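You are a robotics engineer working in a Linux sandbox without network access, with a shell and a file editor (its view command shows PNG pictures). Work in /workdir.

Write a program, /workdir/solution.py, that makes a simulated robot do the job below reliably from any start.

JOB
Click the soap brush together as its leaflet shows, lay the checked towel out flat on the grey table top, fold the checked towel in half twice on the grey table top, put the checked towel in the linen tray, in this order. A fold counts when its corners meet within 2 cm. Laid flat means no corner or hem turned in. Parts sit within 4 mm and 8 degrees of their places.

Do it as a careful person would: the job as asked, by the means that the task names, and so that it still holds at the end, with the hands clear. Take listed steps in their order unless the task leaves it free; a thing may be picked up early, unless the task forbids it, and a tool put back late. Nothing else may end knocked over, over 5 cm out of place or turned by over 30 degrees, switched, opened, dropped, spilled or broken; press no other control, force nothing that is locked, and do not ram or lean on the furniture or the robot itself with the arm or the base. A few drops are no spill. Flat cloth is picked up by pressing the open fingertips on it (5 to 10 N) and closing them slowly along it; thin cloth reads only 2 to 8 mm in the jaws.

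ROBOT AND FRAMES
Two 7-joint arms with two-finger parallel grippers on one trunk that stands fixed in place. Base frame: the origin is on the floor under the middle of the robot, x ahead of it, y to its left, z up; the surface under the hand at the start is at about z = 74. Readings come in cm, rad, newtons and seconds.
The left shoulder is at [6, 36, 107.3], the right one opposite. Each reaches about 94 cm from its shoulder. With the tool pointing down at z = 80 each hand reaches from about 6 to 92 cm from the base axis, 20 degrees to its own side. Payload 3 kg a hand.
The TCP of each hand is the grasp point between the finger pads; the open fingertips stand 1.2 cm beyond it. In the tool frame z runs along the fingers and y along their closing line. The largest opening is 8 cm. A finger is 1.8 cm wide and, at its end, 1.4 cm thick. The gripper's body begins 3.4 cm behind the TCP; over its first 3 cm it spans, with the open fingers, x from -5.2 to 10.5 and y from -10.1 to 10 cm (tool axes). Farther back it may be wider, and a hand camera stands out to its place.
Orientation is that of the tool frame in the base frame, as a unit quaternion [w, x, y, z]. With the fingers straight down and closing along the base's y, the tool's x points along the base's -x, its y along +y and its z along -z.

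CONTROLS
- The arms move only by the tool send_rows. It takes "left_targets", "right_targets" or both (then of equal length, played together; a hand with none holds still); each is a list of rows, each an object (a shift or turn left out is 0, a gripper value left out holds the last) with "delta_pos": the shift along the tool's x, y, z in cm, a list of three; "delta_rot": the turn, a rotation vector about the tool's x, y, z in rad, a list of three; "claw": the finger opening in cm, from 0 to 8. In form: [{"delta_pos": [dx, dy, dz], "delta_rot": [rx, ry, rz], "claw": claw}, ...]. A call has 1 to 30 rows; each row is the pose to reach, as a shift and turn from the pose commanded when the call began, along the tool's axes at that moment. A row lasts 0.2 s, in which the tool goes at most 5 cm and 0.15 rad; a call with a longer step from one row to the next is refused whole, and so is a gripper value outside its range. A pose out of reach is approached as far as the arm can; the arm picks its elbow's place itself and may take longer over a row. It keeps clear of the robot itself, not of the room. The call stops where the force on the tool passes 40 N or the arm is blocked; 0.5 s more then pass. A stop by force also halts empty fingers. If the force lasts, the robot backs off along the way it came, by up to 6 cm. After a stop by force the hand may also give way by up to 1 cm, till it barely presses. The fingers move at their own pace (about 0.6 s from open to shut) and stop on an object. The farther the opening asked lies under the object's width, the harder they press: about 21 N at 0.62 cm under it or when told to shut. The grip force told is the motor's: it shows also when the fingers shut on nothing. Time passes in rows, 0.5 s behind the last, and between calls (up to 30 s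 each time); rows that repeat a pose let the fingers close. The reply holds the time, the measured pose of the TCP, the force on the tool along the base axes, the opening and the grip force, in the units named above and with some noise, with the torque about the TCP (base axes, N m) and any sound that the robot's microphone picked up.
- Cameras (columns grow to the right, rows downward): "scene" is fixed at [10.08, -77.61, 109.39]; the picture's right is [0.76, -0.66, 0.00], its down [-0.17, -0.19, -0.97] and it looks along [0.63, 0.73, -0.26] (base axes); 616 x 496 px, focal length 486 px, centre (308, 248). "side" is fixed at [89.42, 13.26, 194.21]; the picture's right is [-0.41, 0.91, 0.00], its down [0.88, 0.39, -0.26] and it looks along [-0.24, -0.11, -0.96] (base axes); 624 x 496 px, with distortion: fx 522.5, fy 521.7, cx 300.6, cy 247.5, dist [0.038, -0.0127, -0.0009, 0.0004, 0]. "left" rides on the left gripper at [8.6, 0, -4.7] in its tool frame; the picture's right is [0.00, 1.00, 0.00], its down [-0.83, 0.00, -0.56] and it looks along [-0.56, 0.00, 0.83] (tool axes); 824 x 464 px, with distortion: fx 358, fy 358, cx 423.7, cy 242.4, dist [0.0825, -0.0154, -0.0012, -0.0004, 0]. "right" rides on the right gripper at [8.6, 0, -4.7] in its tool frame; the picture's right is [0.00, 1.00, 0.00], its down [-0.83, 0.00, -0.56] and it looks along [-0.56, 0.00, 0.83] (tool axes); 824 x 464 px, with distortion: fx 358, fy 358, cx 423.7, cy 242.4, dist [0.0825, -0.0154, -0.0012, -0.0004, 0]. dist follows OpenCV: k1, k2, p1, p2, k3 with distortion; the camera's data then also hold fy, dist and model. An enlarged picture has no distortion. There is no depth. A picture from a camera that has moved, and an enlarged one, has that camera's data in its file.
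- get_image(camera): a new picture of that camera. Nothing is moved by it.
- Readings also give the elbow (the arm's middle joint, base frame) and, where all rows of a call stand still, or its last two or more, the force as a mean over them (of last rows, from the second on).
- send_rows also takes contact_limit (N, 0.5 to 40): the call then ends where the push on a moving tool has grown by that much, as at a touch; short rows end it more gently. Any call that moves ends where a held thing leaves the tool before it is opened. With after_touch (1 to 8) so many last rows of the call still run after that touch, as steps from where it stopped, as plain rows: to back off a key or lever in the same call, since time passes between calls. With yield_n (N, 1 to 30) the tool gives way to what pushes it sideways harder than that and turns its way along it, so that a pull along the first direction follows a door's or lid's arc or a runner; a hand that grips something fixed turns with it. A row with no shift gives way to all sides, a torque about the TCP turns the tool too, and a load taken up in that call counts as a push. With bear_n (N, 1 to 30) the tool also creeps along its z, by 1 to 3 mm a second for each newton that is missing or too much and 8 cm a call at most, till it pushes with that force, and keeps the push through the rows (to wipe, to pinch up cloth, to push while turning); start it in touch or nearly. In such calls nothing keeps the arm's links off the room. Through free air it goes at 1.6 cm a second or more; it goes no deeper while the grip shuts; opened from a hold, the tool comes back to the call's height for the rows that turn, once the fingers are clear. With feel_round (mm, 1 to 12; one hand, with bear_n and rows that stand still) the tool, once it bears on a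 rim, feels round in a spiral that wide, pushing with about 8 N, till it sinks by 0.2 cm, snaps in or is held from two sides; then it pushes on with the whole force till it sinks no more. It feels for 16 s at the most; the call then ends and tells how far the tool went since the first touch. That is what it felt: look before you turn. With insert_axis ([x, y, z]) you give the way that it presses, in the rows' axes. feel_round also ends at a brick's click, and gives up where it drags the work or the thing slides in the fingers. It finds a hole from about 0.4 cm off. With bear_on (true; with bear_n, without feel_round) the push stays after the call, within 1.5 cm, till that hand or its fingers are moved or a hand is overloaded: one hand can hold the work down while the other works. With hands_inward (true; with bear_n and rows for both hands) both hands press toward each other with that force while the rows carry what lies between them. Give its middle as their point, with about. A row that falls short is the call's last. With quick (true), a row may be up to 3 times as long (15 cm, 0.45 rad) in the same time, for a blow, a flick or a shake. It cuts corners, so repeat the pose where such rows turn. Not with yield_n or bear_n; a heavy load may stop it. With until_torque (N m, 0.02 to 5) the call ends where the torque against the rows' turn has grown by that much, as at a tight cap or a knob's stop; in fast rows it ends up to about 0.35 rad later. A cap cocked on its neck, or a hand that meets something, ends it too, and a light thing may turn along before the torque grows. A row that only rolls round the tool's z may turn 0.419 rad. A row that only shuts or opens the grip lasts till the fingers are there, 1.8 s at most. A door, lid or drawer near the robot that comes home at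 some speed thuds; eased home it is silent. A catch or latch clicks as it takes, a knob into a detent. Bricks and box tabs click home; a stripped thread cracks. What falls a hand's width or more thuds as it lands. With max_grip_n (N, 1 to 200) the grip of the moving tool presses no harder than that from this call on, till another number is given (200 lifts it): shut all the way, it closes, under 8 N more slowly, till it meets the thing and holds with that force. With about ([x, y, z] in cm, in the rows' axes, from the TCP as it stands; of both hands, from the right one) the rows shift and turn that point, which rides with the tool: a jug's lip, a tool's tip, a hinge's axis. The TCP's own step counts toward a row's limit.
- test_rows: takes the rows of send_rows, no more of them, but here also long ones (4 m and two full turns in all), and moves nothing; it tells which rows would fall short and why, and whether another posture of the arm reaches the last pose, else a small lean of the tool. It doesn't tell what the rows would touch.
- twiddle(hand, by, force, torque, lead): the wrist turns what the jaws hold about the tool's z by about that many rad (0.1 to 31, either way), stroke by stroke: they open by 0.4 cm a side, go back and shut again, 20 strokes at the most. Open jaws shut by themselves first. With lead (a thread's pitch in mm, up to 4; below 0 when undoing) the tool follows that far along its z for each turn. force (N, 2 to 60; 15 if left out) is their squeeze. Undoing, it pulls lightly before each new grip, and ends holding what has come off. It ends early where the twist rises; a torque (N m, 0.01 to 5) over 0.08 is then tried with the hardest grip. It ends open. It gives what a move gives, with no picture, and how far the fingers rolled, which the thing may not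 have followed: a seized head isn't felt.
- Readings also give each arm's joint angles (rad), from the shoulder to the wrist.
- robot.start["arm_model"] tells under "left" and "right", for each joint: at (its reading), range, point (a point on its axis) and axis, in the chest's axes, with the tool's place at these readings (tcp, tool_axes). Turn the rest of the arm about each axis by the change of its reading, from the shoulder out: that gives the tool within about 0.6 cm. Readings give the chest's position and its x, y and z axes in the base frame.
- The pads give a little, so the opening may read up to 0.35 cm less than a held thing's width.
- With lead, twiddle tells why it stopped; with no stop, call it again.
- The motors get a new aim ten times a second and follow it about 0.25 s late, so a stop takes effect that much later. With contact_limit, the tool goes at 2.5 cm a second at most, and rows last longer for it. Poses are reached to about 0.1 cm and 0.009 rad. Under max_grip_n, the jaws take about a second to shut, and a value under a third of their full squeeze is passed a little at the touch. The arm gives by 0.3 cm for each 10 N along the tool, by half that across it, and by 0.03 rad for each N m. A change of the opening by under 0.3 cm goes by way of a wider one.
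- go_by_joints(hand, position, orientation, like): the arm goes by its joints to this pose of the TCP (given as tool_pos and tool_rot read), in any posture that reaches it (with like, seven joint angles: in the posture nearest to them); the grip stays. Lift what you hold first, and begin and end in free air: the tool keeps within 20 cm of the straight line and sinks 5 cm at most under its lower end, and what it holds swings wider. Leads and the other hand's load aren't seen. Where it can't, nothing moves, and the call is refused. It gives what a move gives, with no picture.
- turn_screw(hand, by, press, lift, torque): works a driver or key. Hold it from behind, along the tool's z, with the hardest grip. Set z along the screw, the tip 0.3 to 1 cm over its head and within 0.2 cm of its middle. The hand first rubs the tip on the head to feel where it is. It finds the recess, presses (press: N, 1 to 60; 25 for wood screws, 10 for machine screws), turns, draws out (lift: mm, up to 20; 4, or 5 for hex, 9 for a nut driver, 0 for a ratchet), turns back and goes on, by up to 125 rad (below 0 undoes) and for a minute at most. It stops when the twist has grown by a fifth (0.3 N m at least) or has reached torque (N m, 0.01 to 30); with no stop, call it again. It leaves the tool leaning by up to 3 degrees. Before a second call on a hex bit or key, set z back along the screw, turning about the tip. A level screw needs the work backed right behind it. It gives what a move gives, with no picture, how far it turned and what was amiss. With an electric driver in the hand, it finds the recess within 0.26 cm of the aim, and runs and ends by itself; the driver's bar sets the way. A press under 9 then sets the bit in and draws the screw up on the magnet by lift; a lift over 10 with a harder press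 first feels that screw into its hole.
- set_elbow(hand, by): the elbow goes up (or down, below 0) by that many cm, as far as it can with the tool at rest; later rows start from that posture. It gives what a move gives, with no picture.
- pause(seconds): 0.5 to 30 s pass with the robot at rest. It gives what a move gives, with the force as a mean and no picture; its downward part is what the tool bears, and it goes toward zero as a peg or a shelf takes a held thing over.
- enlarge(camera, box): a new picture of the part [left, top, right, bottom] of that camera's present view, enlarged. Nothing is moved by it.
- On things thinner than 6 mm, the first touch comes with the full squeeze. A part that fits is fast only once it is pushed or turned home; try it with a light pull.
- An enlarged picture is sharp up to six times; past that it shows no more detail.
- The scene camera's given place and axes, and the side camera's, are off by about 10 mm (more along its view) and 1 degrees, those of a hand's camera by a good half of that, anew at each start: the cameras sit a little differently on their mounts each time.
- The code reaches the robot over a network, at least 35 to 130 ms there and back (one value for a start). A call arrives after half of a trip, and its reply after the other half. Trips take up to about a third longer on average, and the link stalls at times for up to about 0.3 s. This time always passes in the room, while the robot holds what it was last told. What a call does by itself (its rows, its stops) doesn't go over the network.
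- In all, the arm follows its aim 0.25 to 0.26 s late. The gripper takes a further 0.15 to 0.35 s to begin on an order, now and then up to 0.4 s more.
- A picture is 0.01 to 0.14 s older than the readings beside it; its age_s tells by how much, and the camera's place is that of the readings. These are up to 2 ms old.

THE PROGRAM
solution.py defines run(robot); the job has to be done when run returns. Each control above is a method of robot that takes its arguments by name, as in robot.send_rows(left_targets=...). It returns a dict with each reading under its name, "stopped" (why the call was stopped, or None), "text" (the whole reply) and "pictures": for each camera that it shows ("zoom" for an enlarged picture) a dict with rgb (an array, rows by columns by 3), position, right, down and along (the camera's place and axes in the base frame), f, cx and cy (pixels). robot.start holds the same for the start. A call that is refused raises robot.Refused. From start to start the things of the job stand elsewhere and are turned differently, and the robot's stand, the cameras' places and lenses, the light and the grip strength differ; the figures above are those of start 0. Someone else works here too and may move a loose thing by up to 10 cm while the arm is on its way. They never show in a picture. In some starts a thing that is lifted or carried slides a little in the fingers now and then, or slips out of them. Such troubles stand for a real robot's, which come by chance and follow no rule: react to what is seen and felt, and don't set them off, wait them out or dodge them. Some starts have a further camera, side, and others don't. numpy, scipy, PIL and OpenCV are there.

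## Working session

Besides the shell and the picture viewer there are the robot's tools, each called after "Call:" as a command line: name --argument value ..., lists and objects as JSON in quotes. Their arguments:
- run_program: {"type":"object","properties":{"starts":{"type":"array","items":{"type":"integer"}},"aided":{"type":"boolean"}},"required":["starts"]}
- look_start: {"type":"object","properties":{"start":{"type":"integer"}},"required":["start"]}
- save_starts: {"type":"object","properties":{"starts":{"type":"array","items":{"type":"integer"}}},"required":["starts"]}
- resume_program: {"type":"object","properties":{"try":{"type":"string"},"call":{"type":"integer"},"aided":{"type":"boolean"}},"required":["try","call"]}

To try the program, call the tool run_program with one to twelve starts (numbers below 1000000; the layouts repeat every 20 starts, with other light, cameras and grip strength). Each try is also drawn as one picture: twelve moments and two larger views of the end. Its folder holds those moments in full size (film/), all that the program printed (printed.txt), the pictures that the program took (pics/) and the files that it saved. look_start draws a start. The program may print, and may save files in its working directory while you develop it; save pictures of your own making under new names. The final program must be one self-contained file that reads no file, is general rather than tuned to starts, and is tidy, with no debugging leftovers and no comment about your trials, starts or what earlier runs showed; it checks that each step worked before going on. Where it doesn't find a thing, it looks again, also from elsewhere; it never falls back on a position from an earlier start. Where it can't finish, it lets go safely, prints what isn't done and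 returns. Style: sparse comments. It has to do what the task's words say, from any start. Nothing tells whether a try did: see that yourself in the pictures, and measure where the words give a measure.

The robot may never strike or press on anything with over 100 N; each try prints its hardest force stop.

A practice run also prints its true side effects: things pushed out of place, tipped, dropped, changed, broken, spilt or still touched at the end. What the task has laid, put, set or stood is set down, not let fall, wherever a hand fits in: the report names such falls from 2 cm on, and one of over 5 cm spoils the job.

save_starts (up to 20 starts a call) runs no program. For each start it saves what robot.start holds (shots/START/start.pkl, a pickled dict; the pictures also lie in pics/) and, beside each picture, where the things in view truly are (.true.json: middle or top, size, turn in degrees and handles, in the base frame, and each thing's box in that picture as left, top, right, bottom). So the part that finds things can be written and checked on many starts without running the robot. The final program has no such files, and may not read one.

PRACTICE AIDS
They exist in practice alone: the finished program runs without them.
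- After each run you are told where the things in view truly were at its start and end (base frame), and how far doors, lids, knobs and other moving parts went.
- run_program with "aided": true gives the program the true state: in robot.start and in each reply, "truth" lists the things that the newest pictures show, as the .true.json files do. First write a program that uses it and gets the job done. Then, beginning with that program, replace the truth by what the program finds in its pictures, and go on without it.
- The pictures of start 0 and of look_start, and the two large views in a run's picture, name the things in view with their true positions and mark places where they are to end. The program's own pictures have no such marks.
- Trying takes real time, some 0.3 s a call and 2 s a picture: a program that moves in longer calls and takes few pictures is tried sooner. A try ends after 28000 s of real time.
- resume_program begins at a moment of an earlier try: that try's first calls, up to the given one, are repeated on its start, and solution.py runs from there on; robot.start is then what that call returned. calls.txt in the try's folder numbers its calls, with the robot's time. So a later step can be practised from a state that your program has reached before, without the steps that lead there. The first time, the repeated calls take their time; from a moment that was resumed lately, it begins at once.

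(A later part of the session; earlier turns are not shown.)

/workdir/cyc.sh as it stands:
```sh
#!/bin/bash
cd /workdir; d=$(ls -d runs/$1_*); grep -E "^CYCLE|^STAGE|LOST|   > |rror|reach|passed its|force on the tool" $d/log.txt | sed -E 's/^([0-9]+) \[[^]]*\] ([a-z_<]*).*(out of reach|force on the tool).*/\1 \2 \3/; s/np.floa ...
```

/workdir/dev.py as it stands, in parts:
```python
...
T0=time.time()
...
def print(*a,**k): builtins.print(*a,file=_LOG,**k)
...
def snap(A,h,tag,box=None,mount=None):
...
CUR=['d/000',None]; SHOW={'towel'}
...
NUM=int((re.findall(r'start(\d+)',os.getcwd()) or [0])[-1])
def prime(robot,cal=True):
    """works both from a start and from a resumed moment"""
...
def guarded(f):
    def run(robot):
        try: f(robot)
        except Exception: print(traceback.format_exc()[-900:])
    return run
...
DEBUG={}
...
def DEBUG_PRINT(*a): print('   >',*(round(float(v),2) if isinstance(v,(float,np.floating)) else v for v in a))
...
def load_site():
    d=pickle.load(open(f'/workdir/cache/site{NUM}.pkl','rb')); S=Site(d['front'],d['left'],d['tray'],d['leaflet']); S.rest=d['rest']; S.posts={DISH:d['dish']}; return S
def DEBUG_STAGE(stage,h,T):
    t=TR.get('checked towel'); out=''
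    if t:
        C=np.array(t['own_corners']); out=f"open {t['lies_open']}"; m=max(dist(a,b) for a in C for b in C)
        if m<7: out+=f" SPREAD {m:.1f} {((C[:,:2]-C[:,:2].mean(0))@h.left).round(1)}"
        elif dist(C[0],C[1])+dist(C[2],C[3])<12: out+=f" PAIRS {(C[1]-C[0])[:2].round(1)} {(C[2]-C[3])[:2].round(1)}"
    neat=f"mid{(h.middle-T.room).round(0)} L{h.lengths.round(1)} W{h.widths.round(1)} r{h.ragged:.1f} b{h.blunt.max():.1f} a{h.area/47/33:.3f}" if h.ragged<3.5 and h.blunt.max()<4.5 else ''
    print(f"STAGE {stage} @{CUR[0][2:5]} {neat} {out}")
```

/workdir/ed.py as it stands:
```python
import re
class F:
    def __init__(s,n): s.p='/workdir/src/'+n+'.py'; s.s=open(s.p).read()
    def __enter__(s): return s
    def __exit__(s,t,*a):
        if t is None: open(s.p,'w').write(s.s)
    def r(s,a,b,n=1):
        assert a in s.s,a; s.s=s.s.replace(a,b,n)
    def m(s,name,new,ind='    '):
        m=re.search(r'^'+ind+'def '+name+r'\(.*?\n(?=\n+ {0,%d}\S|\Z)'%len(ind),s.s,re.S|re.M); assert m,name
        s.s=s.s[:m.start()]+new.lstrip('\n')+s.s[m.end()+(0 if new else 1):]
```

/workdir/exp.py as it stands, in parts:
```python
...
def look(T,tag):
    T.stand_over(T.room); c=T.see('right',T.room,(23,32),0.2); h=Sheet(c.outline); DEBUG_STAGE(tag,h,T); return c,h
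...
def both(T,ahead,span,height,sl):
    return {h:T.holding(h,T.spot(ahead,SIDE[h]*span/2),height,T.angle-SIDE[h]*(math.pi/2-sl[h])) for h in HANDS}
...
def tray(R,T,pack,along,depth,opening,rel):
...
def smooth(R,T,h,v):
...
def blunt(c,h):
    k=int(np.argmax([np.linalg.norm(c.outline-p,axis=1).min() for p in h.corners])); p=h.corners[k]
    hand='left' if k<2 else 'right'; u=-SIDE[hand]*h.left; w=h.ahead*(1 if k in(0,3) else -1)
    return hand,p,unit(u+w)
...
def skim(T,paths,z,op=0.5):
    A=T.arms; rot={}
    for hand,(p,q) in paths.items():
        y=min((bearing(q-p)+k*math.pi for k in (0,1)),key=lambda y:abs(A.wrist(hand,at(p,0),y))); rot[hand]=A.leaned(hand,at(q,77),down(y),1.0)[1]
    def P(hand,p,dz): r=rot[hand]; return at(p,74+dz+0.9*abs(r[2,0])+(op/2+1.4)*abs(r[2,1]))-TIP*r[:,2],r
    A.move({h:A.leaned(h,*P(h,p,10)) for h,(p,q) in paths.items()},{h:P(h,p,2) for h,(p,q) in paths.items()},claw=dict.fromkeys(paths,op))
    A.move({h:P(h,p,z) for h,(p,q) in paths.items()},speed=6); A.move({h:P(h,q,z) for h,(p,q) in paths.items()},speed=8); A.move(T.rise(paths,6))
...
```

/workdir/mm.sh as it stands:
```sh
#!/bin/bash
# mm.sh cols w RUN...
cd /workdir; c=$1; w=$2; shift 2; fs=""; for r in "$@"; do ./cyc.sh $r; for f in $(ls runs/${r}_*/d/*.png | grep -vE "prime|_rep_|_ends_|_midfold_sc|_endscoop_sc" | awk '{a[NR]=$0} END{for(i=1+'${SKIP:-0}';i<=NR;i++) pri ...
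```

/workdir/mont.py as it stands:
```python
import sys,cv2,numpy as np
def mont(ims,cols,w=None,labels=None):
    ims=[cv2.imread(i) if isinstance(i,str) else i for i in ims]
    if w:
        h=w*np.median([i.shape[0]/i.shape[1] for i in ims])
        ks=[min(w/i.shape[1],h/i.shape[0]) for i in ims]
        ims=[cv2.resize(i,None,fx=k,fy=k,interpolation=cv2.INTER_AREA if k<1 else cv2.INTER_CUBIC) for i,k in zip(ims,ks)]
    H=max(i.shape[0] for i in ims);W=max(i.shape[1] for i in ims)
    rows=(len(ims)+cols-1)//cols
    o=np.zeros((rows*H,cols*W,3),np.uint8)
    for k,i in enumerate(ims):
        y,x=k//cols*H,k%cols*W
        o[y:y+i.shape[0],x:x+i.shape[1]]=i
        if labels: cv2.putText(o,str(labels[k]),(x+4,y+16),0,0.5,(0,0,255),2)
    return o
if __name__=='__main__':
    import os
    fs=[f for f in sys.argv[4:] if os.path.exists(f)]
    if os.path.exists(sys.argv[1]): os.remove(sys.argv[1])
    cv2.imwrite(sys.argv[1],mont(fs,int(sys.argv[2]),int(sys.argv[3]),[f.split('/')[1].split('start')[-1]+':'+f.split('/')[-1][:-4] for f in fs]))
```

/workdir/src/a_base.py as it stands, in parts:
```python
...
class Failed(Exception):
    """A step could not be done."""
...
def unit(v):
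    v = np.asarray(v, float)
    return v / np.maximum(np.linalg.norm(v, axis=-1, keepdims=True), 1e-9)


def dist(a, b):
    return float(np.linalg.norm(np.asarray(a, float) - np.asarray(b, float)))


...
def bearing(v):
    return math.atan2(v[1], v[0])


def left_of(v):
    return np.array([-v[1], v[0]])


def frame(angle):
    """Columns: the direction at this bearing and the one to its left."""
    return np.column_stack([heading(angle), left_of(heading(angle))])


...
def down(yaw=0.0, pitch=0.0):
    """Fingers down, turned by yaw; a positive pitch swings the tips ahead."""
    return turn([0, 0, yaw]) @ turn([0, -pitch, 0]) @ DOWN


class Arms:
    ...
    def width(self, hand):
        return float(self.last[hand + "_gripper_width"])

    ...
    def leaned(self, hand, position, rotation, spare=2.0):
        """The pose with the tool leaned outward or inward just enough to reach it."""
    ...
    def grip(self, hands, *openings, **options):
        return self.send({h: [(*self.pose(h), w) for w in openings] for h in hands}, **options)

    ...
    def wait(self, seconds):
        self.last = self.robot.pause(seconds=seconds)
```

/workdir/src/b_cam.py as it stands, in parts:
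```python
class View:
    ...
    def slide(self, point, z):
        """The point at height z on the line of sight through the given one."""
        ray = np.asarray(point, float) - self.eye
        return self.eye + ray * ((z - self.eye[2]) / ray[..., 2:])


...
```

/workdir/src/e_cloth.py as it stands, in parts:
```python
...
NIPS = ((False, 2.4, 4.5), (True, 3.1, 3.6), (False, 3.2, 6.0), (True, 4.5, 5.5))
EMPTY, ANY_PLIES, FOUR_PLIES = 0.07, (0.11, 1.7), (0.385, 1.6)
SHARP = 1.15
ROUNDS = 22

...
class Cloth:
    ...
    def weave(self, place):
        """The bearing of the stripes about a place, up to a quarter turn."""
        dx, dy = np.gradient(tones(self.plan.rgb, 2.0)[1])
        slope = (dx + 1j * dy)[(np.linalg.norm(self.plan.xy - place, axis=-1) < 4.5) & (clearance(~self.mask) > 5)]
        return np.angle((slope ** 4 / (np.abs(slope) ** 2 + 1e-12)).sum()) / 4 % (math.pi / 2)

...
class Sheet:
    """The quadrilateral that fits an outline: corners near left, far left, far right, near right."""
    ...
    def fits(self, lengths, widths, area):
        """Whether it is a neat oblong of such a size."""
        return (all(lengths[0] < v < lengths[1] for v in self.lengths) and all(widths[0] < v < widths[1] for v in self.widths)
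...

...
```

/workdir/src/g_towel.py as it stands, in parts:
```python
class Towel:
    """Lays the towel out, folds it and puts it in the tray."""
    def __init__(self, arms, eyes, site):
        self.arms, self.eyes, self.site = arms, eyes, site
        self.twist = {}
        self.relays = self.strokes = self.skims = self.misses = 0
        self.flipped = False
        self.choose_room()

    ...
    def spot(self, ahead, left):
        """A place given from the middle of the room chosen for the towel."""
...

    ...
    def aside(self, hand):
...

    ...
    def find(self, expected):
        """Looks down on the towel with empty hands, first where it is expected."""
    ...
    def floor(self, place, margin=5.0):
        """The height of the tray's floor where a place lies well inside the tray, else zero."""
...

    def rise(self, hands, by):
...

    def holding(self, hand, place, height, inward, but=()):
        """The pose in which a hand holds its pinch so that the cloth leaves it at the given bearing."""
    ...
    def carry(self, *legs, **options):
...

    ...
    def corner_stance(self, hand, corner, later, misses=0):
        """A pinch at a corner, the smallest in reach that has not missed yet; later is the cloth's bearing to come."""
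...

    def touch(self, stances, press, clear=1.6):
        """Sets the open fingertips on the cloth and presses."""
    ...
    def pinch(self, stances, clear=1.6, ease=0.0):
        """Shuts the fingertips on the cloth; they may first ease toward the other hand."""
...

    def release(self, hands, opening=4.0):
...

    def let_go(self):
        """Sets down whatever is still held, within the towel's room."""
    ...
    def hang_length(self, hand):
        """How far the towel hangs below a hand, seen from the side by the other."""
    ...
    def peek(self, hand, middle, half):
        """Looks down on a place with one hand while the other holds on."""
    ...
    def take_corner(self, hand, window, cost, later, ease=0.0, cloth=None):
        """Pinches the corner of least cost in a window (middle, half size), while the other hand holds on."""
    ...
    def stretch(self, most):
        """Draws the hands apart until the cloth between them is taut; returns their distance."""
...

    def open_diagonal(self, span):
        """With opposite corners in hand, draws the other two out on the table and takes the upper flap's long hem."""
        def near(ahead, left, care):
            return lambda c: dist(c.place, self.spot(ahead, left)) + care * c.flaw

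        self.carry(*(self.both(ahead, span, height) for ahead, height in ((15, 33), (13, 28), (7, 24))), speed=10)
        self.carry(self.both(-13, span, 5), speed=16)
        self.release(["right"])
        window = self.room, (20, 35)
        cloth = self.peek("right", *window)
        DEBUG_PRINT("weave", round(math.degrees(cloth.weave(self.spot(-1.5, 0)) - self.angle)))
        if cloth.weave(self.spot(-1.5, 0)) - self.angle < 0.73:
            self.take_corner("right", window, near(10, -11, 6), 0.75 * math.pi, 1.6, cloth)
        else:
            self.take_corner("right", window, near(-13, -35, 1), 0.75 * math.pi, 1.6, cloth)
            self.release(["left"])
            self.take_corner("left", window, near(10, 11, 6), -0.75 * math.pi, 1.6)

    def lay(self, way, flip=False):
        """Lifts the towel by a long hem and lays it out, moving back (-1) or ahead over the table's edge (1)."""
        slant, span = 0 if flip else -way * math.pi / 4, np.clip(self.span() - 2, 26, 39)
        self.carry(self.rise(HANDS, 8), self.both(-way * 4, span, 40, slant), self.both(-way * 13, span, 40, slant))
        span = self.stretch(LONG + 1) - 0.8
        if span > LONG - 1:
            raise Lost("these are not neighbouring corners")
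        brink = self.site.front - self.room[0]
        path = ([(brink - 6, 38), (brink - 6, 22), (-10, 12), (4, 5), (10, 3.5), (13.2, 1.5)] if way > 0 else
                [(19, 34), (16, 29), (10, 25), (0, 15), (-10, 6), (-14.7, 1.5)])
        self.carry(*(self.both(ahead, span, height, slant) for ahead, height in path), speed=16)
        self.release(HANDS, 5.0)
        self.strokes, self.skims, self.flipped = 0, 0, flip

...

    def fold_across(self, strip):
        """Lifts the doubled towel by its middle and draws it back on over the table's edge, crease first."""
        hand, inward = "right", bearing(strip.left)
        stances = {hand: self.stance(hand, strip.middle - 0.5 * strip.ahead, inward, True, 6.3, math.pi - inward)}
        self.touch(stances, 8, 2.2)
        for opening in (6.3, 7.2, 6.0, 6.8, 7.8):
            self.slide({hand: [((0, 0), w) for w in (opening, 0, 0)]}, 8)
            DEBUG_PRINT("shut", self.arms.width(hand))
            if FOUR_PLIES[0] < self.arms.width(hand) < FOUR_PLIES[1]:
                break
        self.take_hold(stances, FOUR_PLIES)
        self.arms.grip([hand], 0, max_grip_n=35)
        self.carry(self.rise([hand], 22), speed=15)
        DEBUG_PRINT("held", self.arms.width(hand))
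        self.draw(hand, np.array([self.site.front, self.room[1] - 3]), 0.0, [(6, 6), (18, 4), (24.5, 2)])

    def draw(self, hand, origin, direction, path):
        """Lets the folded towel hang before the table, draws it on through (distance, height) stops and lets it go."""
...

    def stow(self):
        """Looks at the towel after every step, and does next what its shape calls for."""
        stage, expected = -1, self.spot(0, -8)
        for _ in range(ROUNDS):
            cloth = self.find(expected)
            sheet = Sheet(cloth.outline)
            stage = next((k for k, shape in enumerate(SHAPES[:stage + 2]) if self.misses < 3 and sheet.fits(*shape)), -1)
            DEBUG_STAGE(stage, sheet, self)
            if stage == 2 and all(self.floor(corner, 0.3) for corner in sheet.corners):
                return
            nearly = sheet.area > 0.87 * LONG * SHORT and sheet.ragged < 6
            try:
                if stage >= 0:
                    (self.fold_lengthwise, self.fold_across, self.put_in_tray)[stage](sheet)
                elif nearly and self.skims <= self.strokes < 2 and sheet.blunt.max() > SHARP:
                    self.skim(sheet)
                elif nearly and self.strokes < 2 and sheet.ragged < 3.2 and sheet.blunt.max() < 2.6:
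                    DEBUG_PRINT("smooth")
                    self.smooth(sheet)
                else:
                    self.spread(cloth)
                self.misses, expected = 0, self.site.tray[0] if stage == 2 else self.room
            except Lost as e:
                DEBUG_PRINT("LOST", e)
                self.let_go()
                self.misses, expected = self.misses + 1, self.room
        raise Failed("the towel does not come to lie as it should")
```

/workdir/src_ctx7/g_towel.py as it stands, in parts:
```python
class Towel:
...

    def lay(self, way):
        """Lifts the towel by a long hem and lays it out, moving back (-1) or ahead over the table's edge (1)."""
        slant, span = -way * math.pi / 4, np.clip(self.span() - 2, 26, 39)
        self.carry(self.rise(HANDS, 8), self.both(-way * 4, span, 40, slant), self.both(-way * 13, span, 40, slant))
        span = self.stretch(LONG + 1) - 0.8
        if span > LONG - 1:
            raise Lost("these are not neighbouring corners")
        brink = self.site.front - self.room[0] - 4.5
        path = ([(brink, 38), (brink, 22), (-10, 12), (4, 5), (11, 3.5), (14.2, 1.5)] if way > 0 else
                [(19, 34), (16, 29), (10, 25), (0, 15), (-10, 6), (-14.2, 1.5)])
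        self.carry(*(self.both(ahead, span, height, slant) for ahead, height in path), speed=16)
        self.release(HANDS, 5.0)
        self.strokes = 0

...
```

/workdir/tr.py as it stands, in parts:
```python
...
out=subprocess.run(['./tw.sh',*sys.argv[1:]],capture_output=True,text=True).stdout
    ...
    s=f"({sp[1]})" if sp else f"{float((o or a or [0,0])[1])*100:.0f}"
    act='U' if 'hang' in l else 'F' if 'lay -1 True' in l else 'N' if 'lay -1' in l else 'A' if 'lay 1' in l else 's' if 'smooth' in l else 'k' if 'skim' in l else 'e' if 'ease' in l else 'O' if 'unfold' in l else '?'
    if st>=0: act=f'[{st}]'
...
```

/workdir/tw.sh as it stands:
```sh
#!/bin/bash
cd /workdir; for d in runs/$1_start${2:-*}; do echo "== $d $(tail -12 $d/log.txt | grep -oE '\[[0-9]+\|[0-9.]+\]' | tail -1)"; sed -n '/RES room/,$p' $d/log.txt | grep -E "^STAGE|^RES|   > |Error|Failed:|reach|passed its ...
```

View /workdir/v/a.jpg

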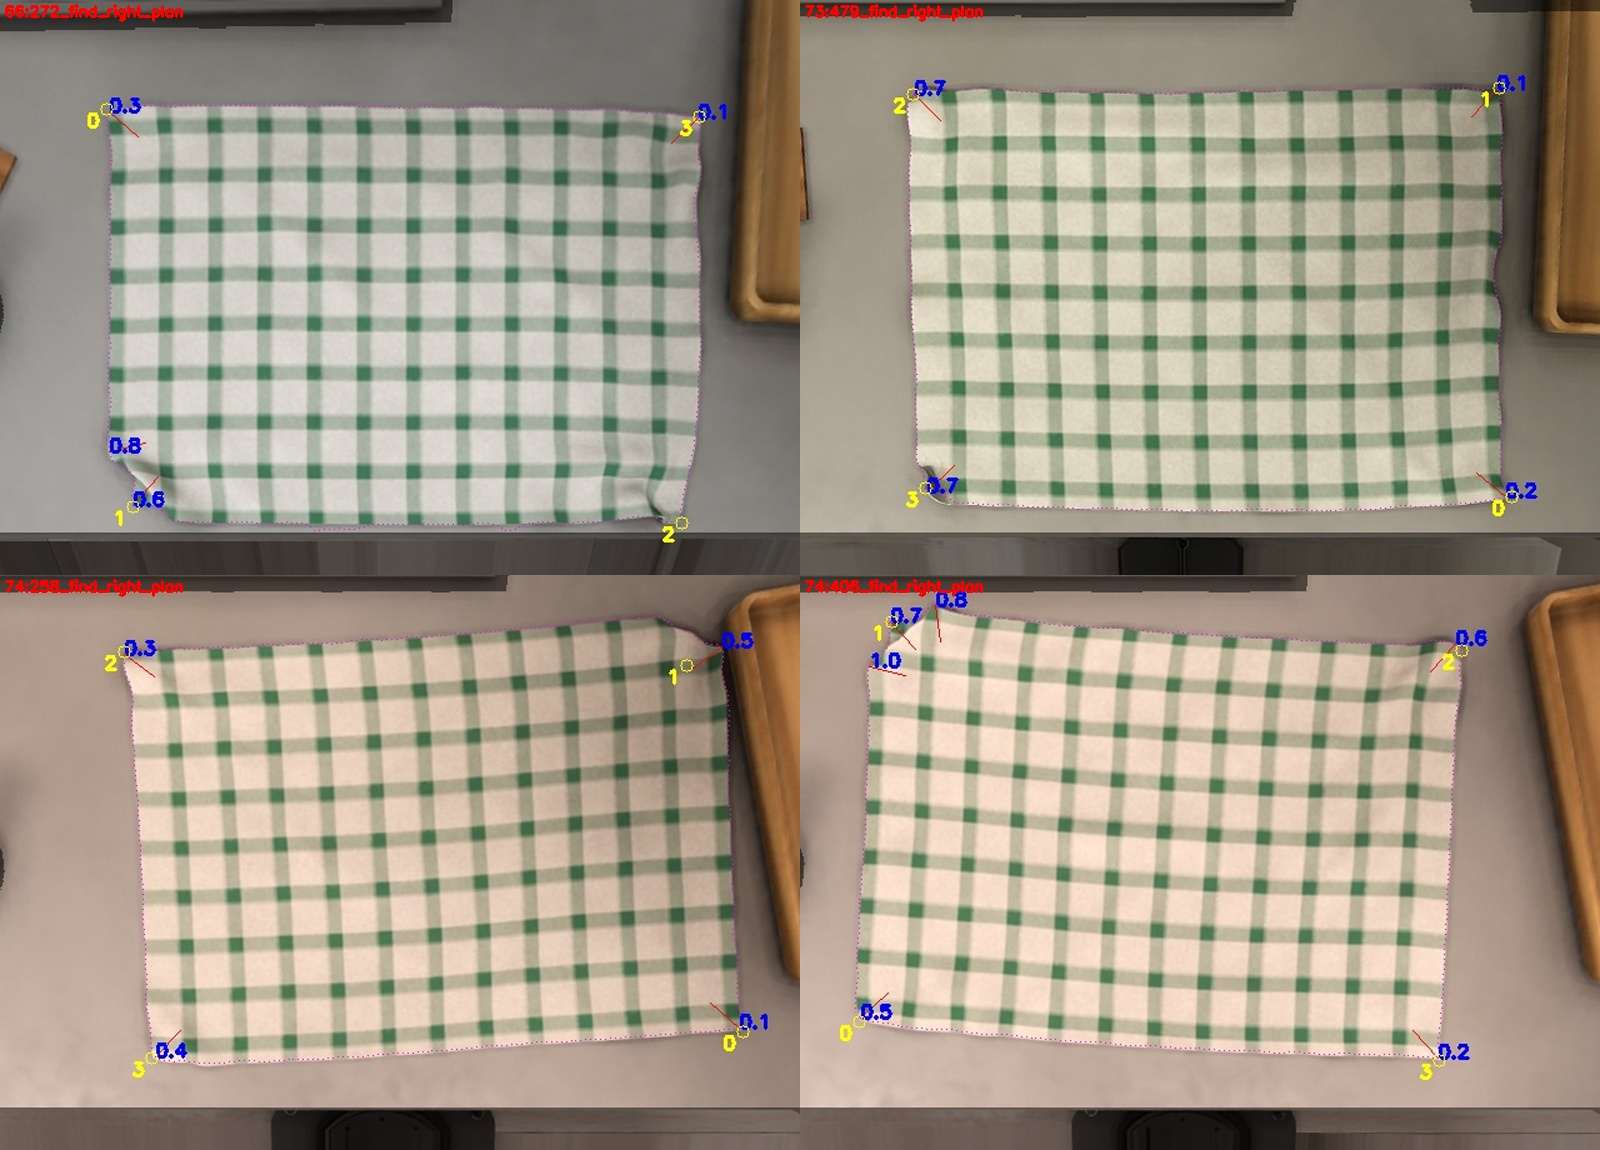

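```bash
cd /workdir && cp -r src src_ctx8 && cat > /tmp/e1.py <<'EOF'
from ed import F
with F('g_towel') as f:
    f.r("        self.flipped = False\n", '        self.fresh = "right"\n')
    f.m('trail', '''
    def trail(self, hand, enough):
        """Lets the towel hang, draws its lowest corner out on the table and takes that with the other hand.

        The first hand holds on only if the towel hung long enough.
        """
        side, other = SIDE[hand], OTHER[hand]
        start, inward = self.spot(-2, -15 * side), -side * math.pi / 2
        watch = self.arms.leaned(other, at((max(54, start[0] - 6), start[1] - 36 * side), TABLE + 30), down(1.45 * side, 0.75))
        self.carry(self.rise(HANDS, 15), {hand: self.holding(hand, start, 58, inward), other: watch}, claw={other: 8}, hold=2)
        length = self.hang_length(hand)
        DEBUG_PRINT("hang", hand[0], length)
        path = [(0, length + 1), (9, length - 4), (24, length - 16), (38, length - 27), (35, 4)][:4 + (length < enough)]
        legs = [{hand: self.holding(hand, self.spot(-2, side * (run - 15)), max(height, 4), inward)} for run, height in path]
        self.carry(*legs, speed=18)
        if length < enough:
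            self.release([hand])
            self.carry(self.rise([hand], 12), {hand: self.aside(hand)})
        self.take_corner(other, (self.spot(-2, -4 * side), (17, 24)), lambda c: side * c.place[1] + 4 * c.flaw, -inward)
''')
    f.m('open_diagonal', '''
    def lift_apart(self):
        """Lifts the towel between both hands and draws it taut."""
        span = np.clip(self.span() - 5, 33, 44)
        self.carry(self.rise([h for h in HANDS if self.arms.pos(h)[2] < TABLE + 14], 10), self.both(9, span, 38))
        return self.stretch(57) - 1.0

    def open_diagonal(self, span, hand, sure=False):
        """With opposite corners in hand, draws the other two out on the table and takes the upper flap's long hem."""
        def take(by, ahead, outward, care, seen=None):
            place = self.spot(ahead, SIDE[by] * outward)
            self.take_corner(by, window, lambda c: dist(c.place, place) + care * c.flaw, -SIDE[by] * 0.75 * math.pi, 1.6, seen)
            self.fresh = by

        self.carry(*(self.both(ahead, span, height) for ahead, height in ((15, 33), (13, 28), (7, 24))), speed=10)
        self.carry(self.both(-12, span, 5), speed=16)
        self.release([hand])
        window = self.room, (20, 35)
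        cloth = self.peek(hand, *window)
        DEBUG_PRINT("weave", hand[0], round(math.degrees(cloth.weave(self.spot(-0.5, 0)) - self.angle)))
        if sure or (cloth.weave(self.spot(-0.5, 0)) - self.angle - 0.73) * SIDE[hand] > 0:
            take(hand, 11, 10, 6, cloth)
        else:
            take(hand, -15, 45, 1, cloth)
            self.release([OTHER[hand]])
            take(OTHER[hand], 11, 11, 6)
''')
    f.r("def lay(self, way, flip=False):", "def lay(self, way):")
    f.r("0 if flip else -way * math.pi / 4", "-way * math.pi / 4")
    f.r("self.strokes, self.skims, self.flipped = 0, 0, flip", "self.strokes = self.skims = 0")
    f.m('unravel', '''
    def unravel(self, cloth, folded):
        """From any heap, works its way to two neighbouring corners and lays the towel out."""
        corners = sorted(cloth.corners(), key=lambda c: c.flaw + 0.1 * folded * c.place.sum())
        options = ((h, self.corner_stance(h, c, -SIDE[h] * math.pi / 2, self.misses))
                   for c in corners[self.misses // 2:] for h in HANDS)
        hand, stance = next((o for o in options if o[1]), ("right", self.stance("right", cloth.middle, 0, False, 6.0)))
        self.arms.go(OTHER[hand], self.aside(OTHER[hand]))
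        self.pinch({hand: stance}, clear=4)
        for enough in (52, 51, 50, 49, 47, 0):
            self.trail(hand, enough)
            hand = OTHER[hand]
            if len(self.twist) == 2:
                break
        span = self.lift_apart()
        if span > LONG - 2:
            self.open_diagonal(span, hand)
        self.lay(1)

    def relay(self, cloth):
        """Lays the towel out anew by the ends of a long hem, if one lies open."""
        options = []
        for pair in itertools.permutations(cloth.corners(), 2):
            hem = pair[0].place - pair[1].place
            inside = (cloth.outline - pair[0].place) @ left_of(unit(hem))
            if (LONG - 2 < np.linalg.norm(hem) < LONG + 2 and hem[1] > 33 and min(inside.max(), -inside.min()) < 3
                    and max(c.flaw for c in pair) < 0.55):
                stances = {h: self.corner_stance(h, c, bearing(c.inward), self.misses) for h, c in zip(HANDS, pair)}
                if all(stances.values()):
                    options.append((1 if inside.mean() > 0 else -1, stances))
        options = [o for o in options if o[0] != self.laid]
        if options:
            way, stances = options[0]
            self.pinch(stances, ease=1.6)
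            DEBUG_PRINT("lay", way)
            self.lay(way)
        return bool(options)

    def renew(self, cloth, sheet):
        """Keeps the better far corner and lets the other three fall open by way of the diagonal."""
        def fault(hand):
            k = HANDS.index(hand)
            return max(0, sheet.blunt[1 + k] - 1) + 0.4 * max(0, SHORT - 1.3 - sheet.widths[k]) + 0.5 * (hand != self.fresh)

        keep, stances = min(HANDS, key=fault), {}
        for hand in HANDS:
            outward = frame(self.angle) @ [1 if hand == keep else -1, SIDE[hand]]
            corner = max(cloth.corners(), key=lambda c: c.place @ outward - 2 * c.flaw)
            stances[hand] = self.corner_stance(hand, corner, -SIDE[hand] * math.pi / 2, self.misses)
        if all(stances.values()):
            DEBUG_PRINT("renew keep", keep[0], "fresh", self.fresh[0])
            self.pinch(stances, clear=2.5, ease=1.6)
            self.open_diagonal(self.lift_apart(), OTHER[keep], sure=True)
            self.lay(1)
        return all(stances.values())
''')
    f.m('spread', '''
    def spread(self, cloth, sheet, folded):
        """Takes one step toward a flat towel: the smallest that its shape allows."""
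        nearly = sheet.area > 0.89 * LONG * SHORT and sheet.lengths.max() > LONG - 1.8 and sheet.widths.max() > SHORT - 1.8
        if nearly and not self.skims and sheet.ragged < 6 and sheet.blunt.max() > (SHARP if self.strokes else 1.7):
            self.skim(sheet)
        elif nearly and self.strokes < 2 and sheet.ragged < 3.2 and sheet.blunt.max() < (SHARP if self.strokes else 1.7):
            DEBUG_PRINT("smooth")
            self.smooth(sheet)
        else:
            self.relays += 1
            wide = sheet.area > 0.7 * LONG * SHORT and self.relays < 7 and self.misses < 3
            if not (wide and (DEBUG["coin"]() and self.relay(cloth) or self.renew(cloth, sheet))):
                self.relays = 0
                self.unravel(cloth, folded)
''')
    f.r("        self.strokes = self.skims = 0\n\n    def skim", "        self.laid, self.strokes, self.skims = way, 0, 0\n\n    def skim")
    f.r("self.relays = self.strokes = self.skims = self.misses = 0", "self.laid = self.relays = self.strokes = self.skims = self.misses = 0")
    f.m('fold_across', '''
    def fold_across(self, strip):
        """Lifts the doubled towel by its middle and draws it back on over the table's edge, crease first."""
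        arms, hand, inward = self.arms, "right", bearing(strip.left)
        shift, press, gap, lift = DEBUG["fold"]()
        stance = self.stance(hand, strip.middle + shift * strip.ahead, inward, True, 8.0, math.pi - inward)
        self.touch({hand: stance}, press, 2.2)
        # Shutting all the way under pressure would buckle the lower layer, so the fingers only raise a ridge.
        self.slide({hand: [((0, 0), w) for w in (*np.linspace(8, gap, 7), gap)]}, press)
        arms.go(hand, stance[0] + lift * UP, speed=8)
        arms.grip([hand], 0, max_grip_n=15)
        self.twist[hand], self.trusted = stance[2], FOUR_PLIES[0] < arms.width(hand) < FOUR_PLIES[1]
        DEBUG_PRINT("shut", arms.width(hand))
        self.carry(self.rise([hand], 22), speed=15)
        DEBUG_PRINT("held", arms.width(hand))
        self.draw(hand, np.array([self.site.front, self.room[1] - 3]), 0.0, [(6, 6), (18, 4), (24.5, 2)])
''')
    f.m('stow', '''
    def stow(self):
        """Looks at the towel after every step, and does next what its shape calls for."""
        stage, expected = -1, self.spot(0, -8)
        for _ in range(ROUNDS):
            cloth, before = self.find(expected), stage
            sheet = Sheet(cloth.outline)
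            stage = next((k for k, shape in enumerate(SHAPES[:stage + 2]) if self.misses < 3 and sheet.fits(*shape)), -1)
            stage = DEBUG_STAGE(stage, sheet, self)
            if stage == 2 and all(self.floor(corner, 0.3) for corner in sheet.corners):
                return
            try:
                if stage >= 0:
                    (self.fold_lengthwise, self.fold_across, self.put_in_tray)[stage](sheet)
                else:
                    self.spread(cloth, sheet, before >= 0)
                self.misses, expected = 0, self.site.tray[0] if stage == 2 else self.room
            except Lost as e:
                DEBUG_PRINT("LOST", e)
                self.let_go()
                self.misses, expected = self.misses + 1, self.room
        raise Failed("the towel does not come to lie as it should")
''')
with F('e_cloth') as f:
    f.r("(0.385, 1.6)", "(0.375, 0.47)"); f.r("ROUNDS = 22", "ROUNDS = 120")
s=open('dev.py').read()
s=s.replace('''    print(f"STAGE {stage} @{CUR[0][2:5]} {neat} {out}")''','''    print(f"STAGE {stage} @{CUR[0][2:].split('_')[0]} {neat} {out}")
    if time.time()-T0>DEBUG.get('limit',1e9): raise Failed('time is up')
    return -1 if stage==2 and DEBUG.get('loop') else stage
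import random
random.seed(NUM)
DEBUG['coin']=lambda: True
def _fold():
    v=random.choice(DEBUG.get('folds',[(-0.7,5,3.5,0.6)])); DEBUG_PRINT('fold',*v); return v
DEBUG['fold']=_fold''')
open('dev.py','w').write(s)
EOF
python3 /tmp/e1.py 2>&1 || (cp /tmp/e1.py e1.py && python3 e1.py; rm e1.py)
sed -i "s/'U' if 'hang' in l else/'U' if 'hang' in l else 'D' if 'renew' in l else/" tr.py
cat > solution.py <<'EOF'
exec(open('/workdir/dev.py').read())
@guarded
def run(robot):
    SHOW.clear(); R,A,E=prime(robot); T=Towel(A,E,load_site()); DEBUG['coin']=lambda:False; DEBUG['limit']=330
    T.laid=1; T.stow(); print('RES DONE')
EOF
python3 -c "exec(open('dev.py').read())"
```

```text
(no output)
```

Call:
resume_program --try "084_start79" --call 146 --aided true

```text
start 79: the program ran to its end; ended at 234 s after 9 calls; force stops 0; side effects: none; picture: runs/099_start79/film.png
truly, at the start (base frame, cm): brush dish middle [82.0, 11.7, 75.0], turned 114.0 degrees; bristle head middle [58.4, 31.6, 76.1], turned -90.0 degrees; brush seal middle [83.3, 28.8, 74.9], turned -125.0 degrees; soap chamber middle [70.7, 13.5, 76.2], turned 113.0 degrees; push top middle [62.0, 24.0, 74.9], turned 41.0 degrees; checked towel middle [72.6, -1.7, 75.9], its own corners [[69.1, 10.2, 74.1], [76.8, 2.4, 74.1], [79.7, -0.7, 74.1], [63.6, -15.9, 74.1]], 24% lying open; grey table top top [82.7, -4.8, 74.0], turned -90.0 degrees; linen tray top [73.9, -39.5, 74.6], turned -94.0 degrees; ring rest middle [83.3, 28.8, 74.3], turned -125.0 degrees; linen tray middle [73.9, -39.5, 75.4], turned -94.0 degrees
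truly, at the end (base frame, cm): brush dish middle [70.4, 38.1, 75.0], turned 109.0 degrees; bristle head middle [70.3, 38.2, 76.9], turned -91.0 degrees; brush seal middle [70.3, 38.2, 77.9], turned -124.0 degrees; soap chamber middle [70.3, 38.2, 80.4], turned 170.0 degrees; push top middle [70.3, 38.2, 82.9], turned 41.0 degrees; checked towel middle [70.0, 0.6, 74.2], its own corners [[55.1, 19.2, 74.1], [87.5, 17.9, 74.1], [86.3, -22.0, 74.7], [53.4, -22.2, 74.1]], 88% lying open; grey table top top [82.7, -4.8, 74.0], turned -90.0 degrees; linen tray top [73.9, -39.5, 74.6], turned -94.0 degrees
```

```bash
cd /workdir && ./mm.sh 3 520 099
```

```text
STAGE -1 @009 mid[-1. 1.] L[43.8 41.5] W[32.4 32.4] r1.6 b0.6 a0.896 open 0.88;
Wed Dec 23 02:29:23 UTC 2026
```

```bash
cd /workdir && python3 - <<'EOF'
s=open('dev.py').read()
s=s.replace("        try: f(robot)\n","        global T0; T0=time.time()\n        try: f(robot)\n")
open('dev.py','w').write(s)
EOF
tail -5 runs/099*/log.txt | cut -c1-200; head -3 runs/099*/log.txt | cut -c1-100
```

```text
  File "/workdir/src/g_towel.py", line 436, in stow
    stage = DEBUG_STAGE(stage, sheet, self)
  File "<string>", line 192, in DEBUG_STAGE
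<run_path>.Failed: time is up

1 [369|227.5] prime l:[57.8,45.8,112.0] w5.0 g0 F[0,0,0] r:[64.4,-1.2,113.8] w7.98 g0 F[-1,0,0]
4 [373|229.7] stand_over<find l:[58.0,46.2,112.1] w5.0 g0 F[-1,1,1] r:[66.2,-9.1,114.3] w7.98 g0 F[0
5 [374|231.2] stand_over<find r:[66.2,-9.3,114.3] w7.98 g0 F[0,0,1]
```

Call:
resume_program --try "084_start79" --call 146 --aided true

```text
start 79: the program ran to its end; ended at 413 s after 81 calls; force stops 0; side effects: none; picture: runs/100_start79/film.png
truly, at the start (base frame, cm): brush dish middle [82.0, 11.7, 75.0], turned 114.0 degrees; bristle head middle [58.4, 31.6, 76.1], turned -90.0 degrees; brush seal middle [83.3, 28.8, 74.9], turned -125.0 degrees; soap chamber middle [70.7, 13.5, 76.2], turned 113.0 degrees; push top middle [62.0, 24.0, 74.9], turned 41.0 degrees; checked towel middle [72.6, -1.7, 75.9], its own corners [[69.1, 10.2, 74.1], [76.8, 2.4, 74.1], [79.7, -0.7, 74.1], [63.6, -15.9, 74.1]], 24% lying open; grey table top top [82.7, -4.8, 74.0], turned -90.0 degrees; linen tray top [73.9, -39.5, 74.6], turned -94.0 degrees; ring rest middle [83.3, 28.8, 74.3], turned -125.0 degrees; linen tray middle [73.9, -39.5, 75.4], turned -94.0 degrees
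truly, at the end (base frame, cm): brush dish middle [70.4, 38.1, 75.0], turned 109.0 degrees; bristle head middle [70.3, 38.2, 76.9], turned -91.0 degrees; brush seal middle [70.3, 38.2, 77.9], turned -124.0 degrees; soap chamber middle [70.3, 38.2, 80.4], turned 170.0 degrees; push top middle [70.3, 38.2, 82.9], turned 41.0 degrees; checked towel middle [69.6, 0.5, 74.2], its own corners [[53.9, 19.4, 74.1], [85.4, 19.6, 74.2], [85.9, -22.9, 74.7], [53.2, -22.3, 74.1]], 90% lying open; grey table top top [82.7, -4.8, 74.0], turned -90.0 degrees; linen tray top [73.9, -39.5, 74.6], turned -94.0 degrees
```

```bash
cd /workdir && ./mm.sh 3 520 100
```

```text
STAGE -1 @009 mid[-1. 1.] L[43.9 41.6] W[32.4 32.4] r1.6 b0.6 a0.897 open 0.88;renew keep r fresh r;pinched l 0.27 r 0.28;span 54.16;weave l 52;corner [9. 8.] 0.33;pinched l 0.22;span 41.53;STAGE -1 @033 mid[-2. -1.] L[43.9 42.7] W[32.5 32.4] r1.8 b0.6 a0.917 open 0.9;renew keep l fresh l;pinched l 0.33 r 0.21;span 55.37;weave r 37;corner [ 8. -8.] 0.17;pinched r 0.27;span 41.79;STAGE -1 @057 mid[-1. 0.] L[43.9 42.9] W[31.8 32.1] r1.9 b0.5 a0.906 open 0.89;renew keep r fresh r;pinched l 0.32 r 0.29;span 54.57;weave l 58;corner [8. 6.] 0.57;pinched l 0.23;span 39.24;STAGE -1 @081 mid[-1. 1.] L[43.9 42.6] W[33.2 32.8] r1.1 b0.5 a0.930 open 0.9;
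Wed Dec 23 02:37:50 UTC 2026
```

View /workdir/v/a.jpg

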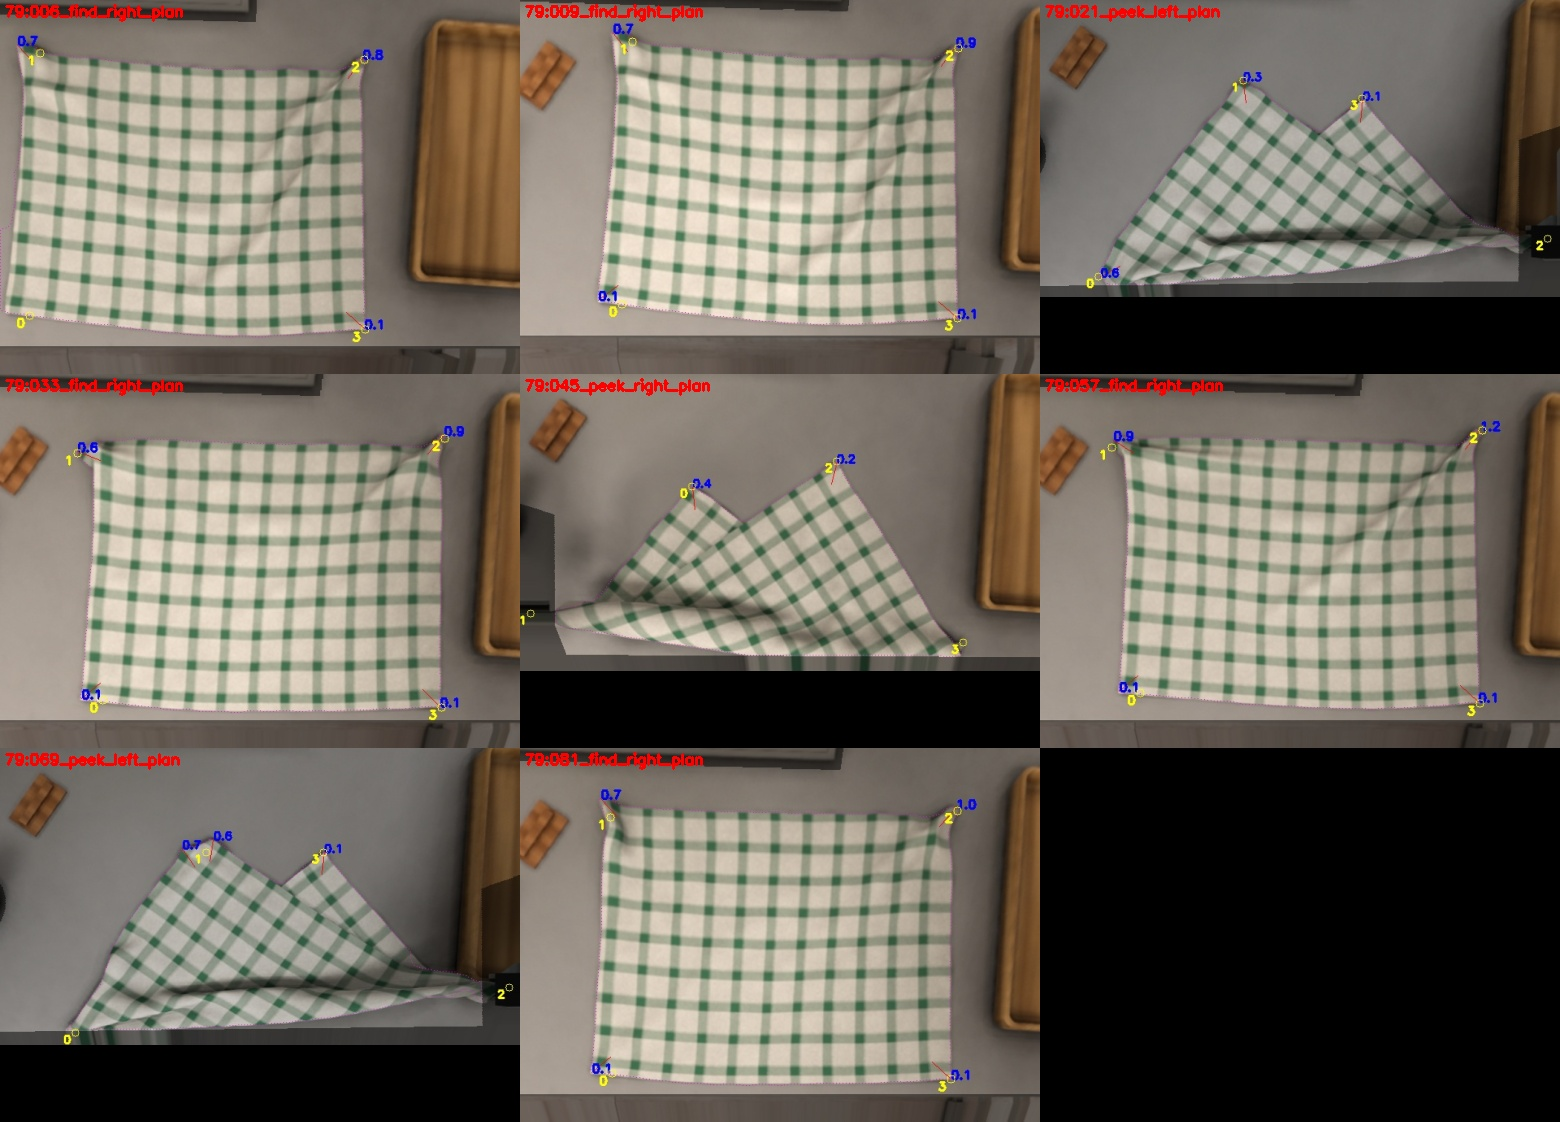

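```bash
cd /workdir && sed -n '/^def frontcam/,/^def staged/p;/^def look/,/^def stance/p;/^def dig/,/^def iron(/p' exp.py | cut -c1-260; cat > solution.py <<'EOF'
exec(open('/workdir/dev.py').read()); exec(open('/workdir/exp.py').read())
@guarded
def run(robot):
    SHOW.clear(); R,A,E=prime(robot); T=Towel(A,E,load_site())
    h=Sheet(T.see('right',T.room,(23,32),0.2).outline); a,b,c,d=h.corners; m=(a+b)/2
    T.pinch({'left':T.stance('left',m-6*h.left,bearing(-h.left),False,5.0)}) if A.go('right',A.pos('right')+[0,-20,0]) is None else None
    A.go('right',A.leaned('right',at(a+[-14,-14],TABLE+7),down(0.55,1.55)))
    def pic(): snap(A,'right','hem',[212,40,612,400])
    A.go('left',A.pos('left')+7*UP); snap(A,'right','hem')
    A.wait(4); snap(A,'right','hem')
    A.go('left',A.pos('left')+9*UP); A.wait(2); snap(A,'right','hem'); snap(A,'left','hem')
    A.go('left',A.pos('left')+[0,5,-6],A.pos('left')+[0,-2,-15],speed=10); T.release(['left']); A.go('right',A.pos('right')+25*UP); look(T,'x')
EOF
```

```text
def look(T,tag):
    T.stand_over(T.room); c=T.see('right',T.room,(23,32),0.2); h=Sheet(c.outline); DEBUG_STAGE(tag,h,T); return c,h
def stance(T,hand,way,v):
def dig(R,T,h,k,depth,path):
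    A=T.arms; hand,p,n=cornerof(h,k); o=OTHER[hand]
    A.go(o,A.leaned(o,at(p+[-4,-SIDE[hand]*30],74+10),down(SIDE[hand]*1.45,0.7)),claw=8)
    s=T.stance(hand,p+depth*n,bearing(n),False,5); T.pinch({hand:s}); r0=A.rot(hand); tip=A.pos(hand)+TIP*r0[:,2]
    for run,z,pitch,pic in path:
        r=turn(at(left_of(n),0)*pitch)@r0; A.go(hand,(at(tip[:2]+run*n,74+z)-TIP*r[:,2],r),speed=10)
        if pic: T.eyes.look(o,at(tip[:2]+(run-4)*n,76)+lattice((-7,7),(-3,3),(-3,5))); print('   >',TR['checked towel']['own_corners'][1])
    T.release([hand],5)
def iron(R,T,h,k,z):
def frontcam(T,p):
    T.arms.go('left',T.arms.leaned('left',at(p+[-27,1],83),down(0,0.72)),claw=8)
def frontpic(T,p,z0=-0.5,z1=5,half=5):
    T.eyes.look('left',at(p,74)+lattice((-8.5,0),(-half,half),(z0,z1)))
def staged(R,T,strip,op,press,w1,dz,grip=15,x=-0.5,pics=True,step=0.7):
```

Call:
resume_program --try "084_start79" --call 146 --aided true

```text
start 79: the program ran to its end; ended at 273 s after 26 calls; force stops 0; side effects: none; picture: runs/101_start79/film.png
truly, at the start (base frame, cm): brush dish middle [82.0, 11.7, 75.0], turned 114.0 degrees; bristle head middle [58.4, 31.6, 76.1], turned -90.0 degrees; brush seal middle [83.3, 28.8, 74.9], turned -125.0 degrees; soap chamber middle [70.7, 13.5, 76.2], turned 113.0 degrees; push top middle [62.0, 24.0, 74.9], turned 41.0 degrees; checked towel middle [72.6, -1.7, 75.9], its own corners [[69.1, 10.2, 74.1], [76.8, 2.4, 74.1], [79.7, -0.7, 74.1], [63.6, -15.9, 74.1]], 24% lying open; grey table top top [82.7, -4.8, 74.0], turned -90.0 degrees; linen tray top [73.9, -39.5, 74.6], turned -94.0 degrees; ring rest middle [83.3, 28.8, 74.3], turned -125.0 degrees; linen tray middle [73.9, -39.5, 75.4], turned -94.0 degrees
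truly, at the end (base frame, cm): brush dish middle [70.4, 38.1, 75.0], turned 109.0 degrees; bristle head middle [70.3, 38.2, 76.9], turned -91.0 degrees; brush seal middle [70.3, 38.2, 77.9], turned -124.0 degrees; soap chamber middle [70.3, 38.2, 80.4], turned 170.0 degrees; push top middle [70.3, 38.2, 82.9], turned 41.0 degrees; checked towel middle [70.5, 6.2, 74.9], its own corners [[72.1, 29.4, 74.1], [76.2, 16.7, 74.1], [86.2, -14.0, 74.3], [53.0, -12.0, 74.1]], 59% lying open; grey table top top [82.7, -4.8, 74.0], turned -90.0 degrees; linen tray top [73.9, -39.5, 74.6], turned -94.0 degrees
```

```bash
cd /workdir && d=$(ls -d runs/101_*); ./cyc.sh 101; python3 mont.py v/a.jpg 2 800 $d/d/*hem*.png $(ls $d/d/*plan.jpg | tail -1)
```

```text
pinched l 0.23;11 out of reach;STAGE x @026 open 0.59;
```

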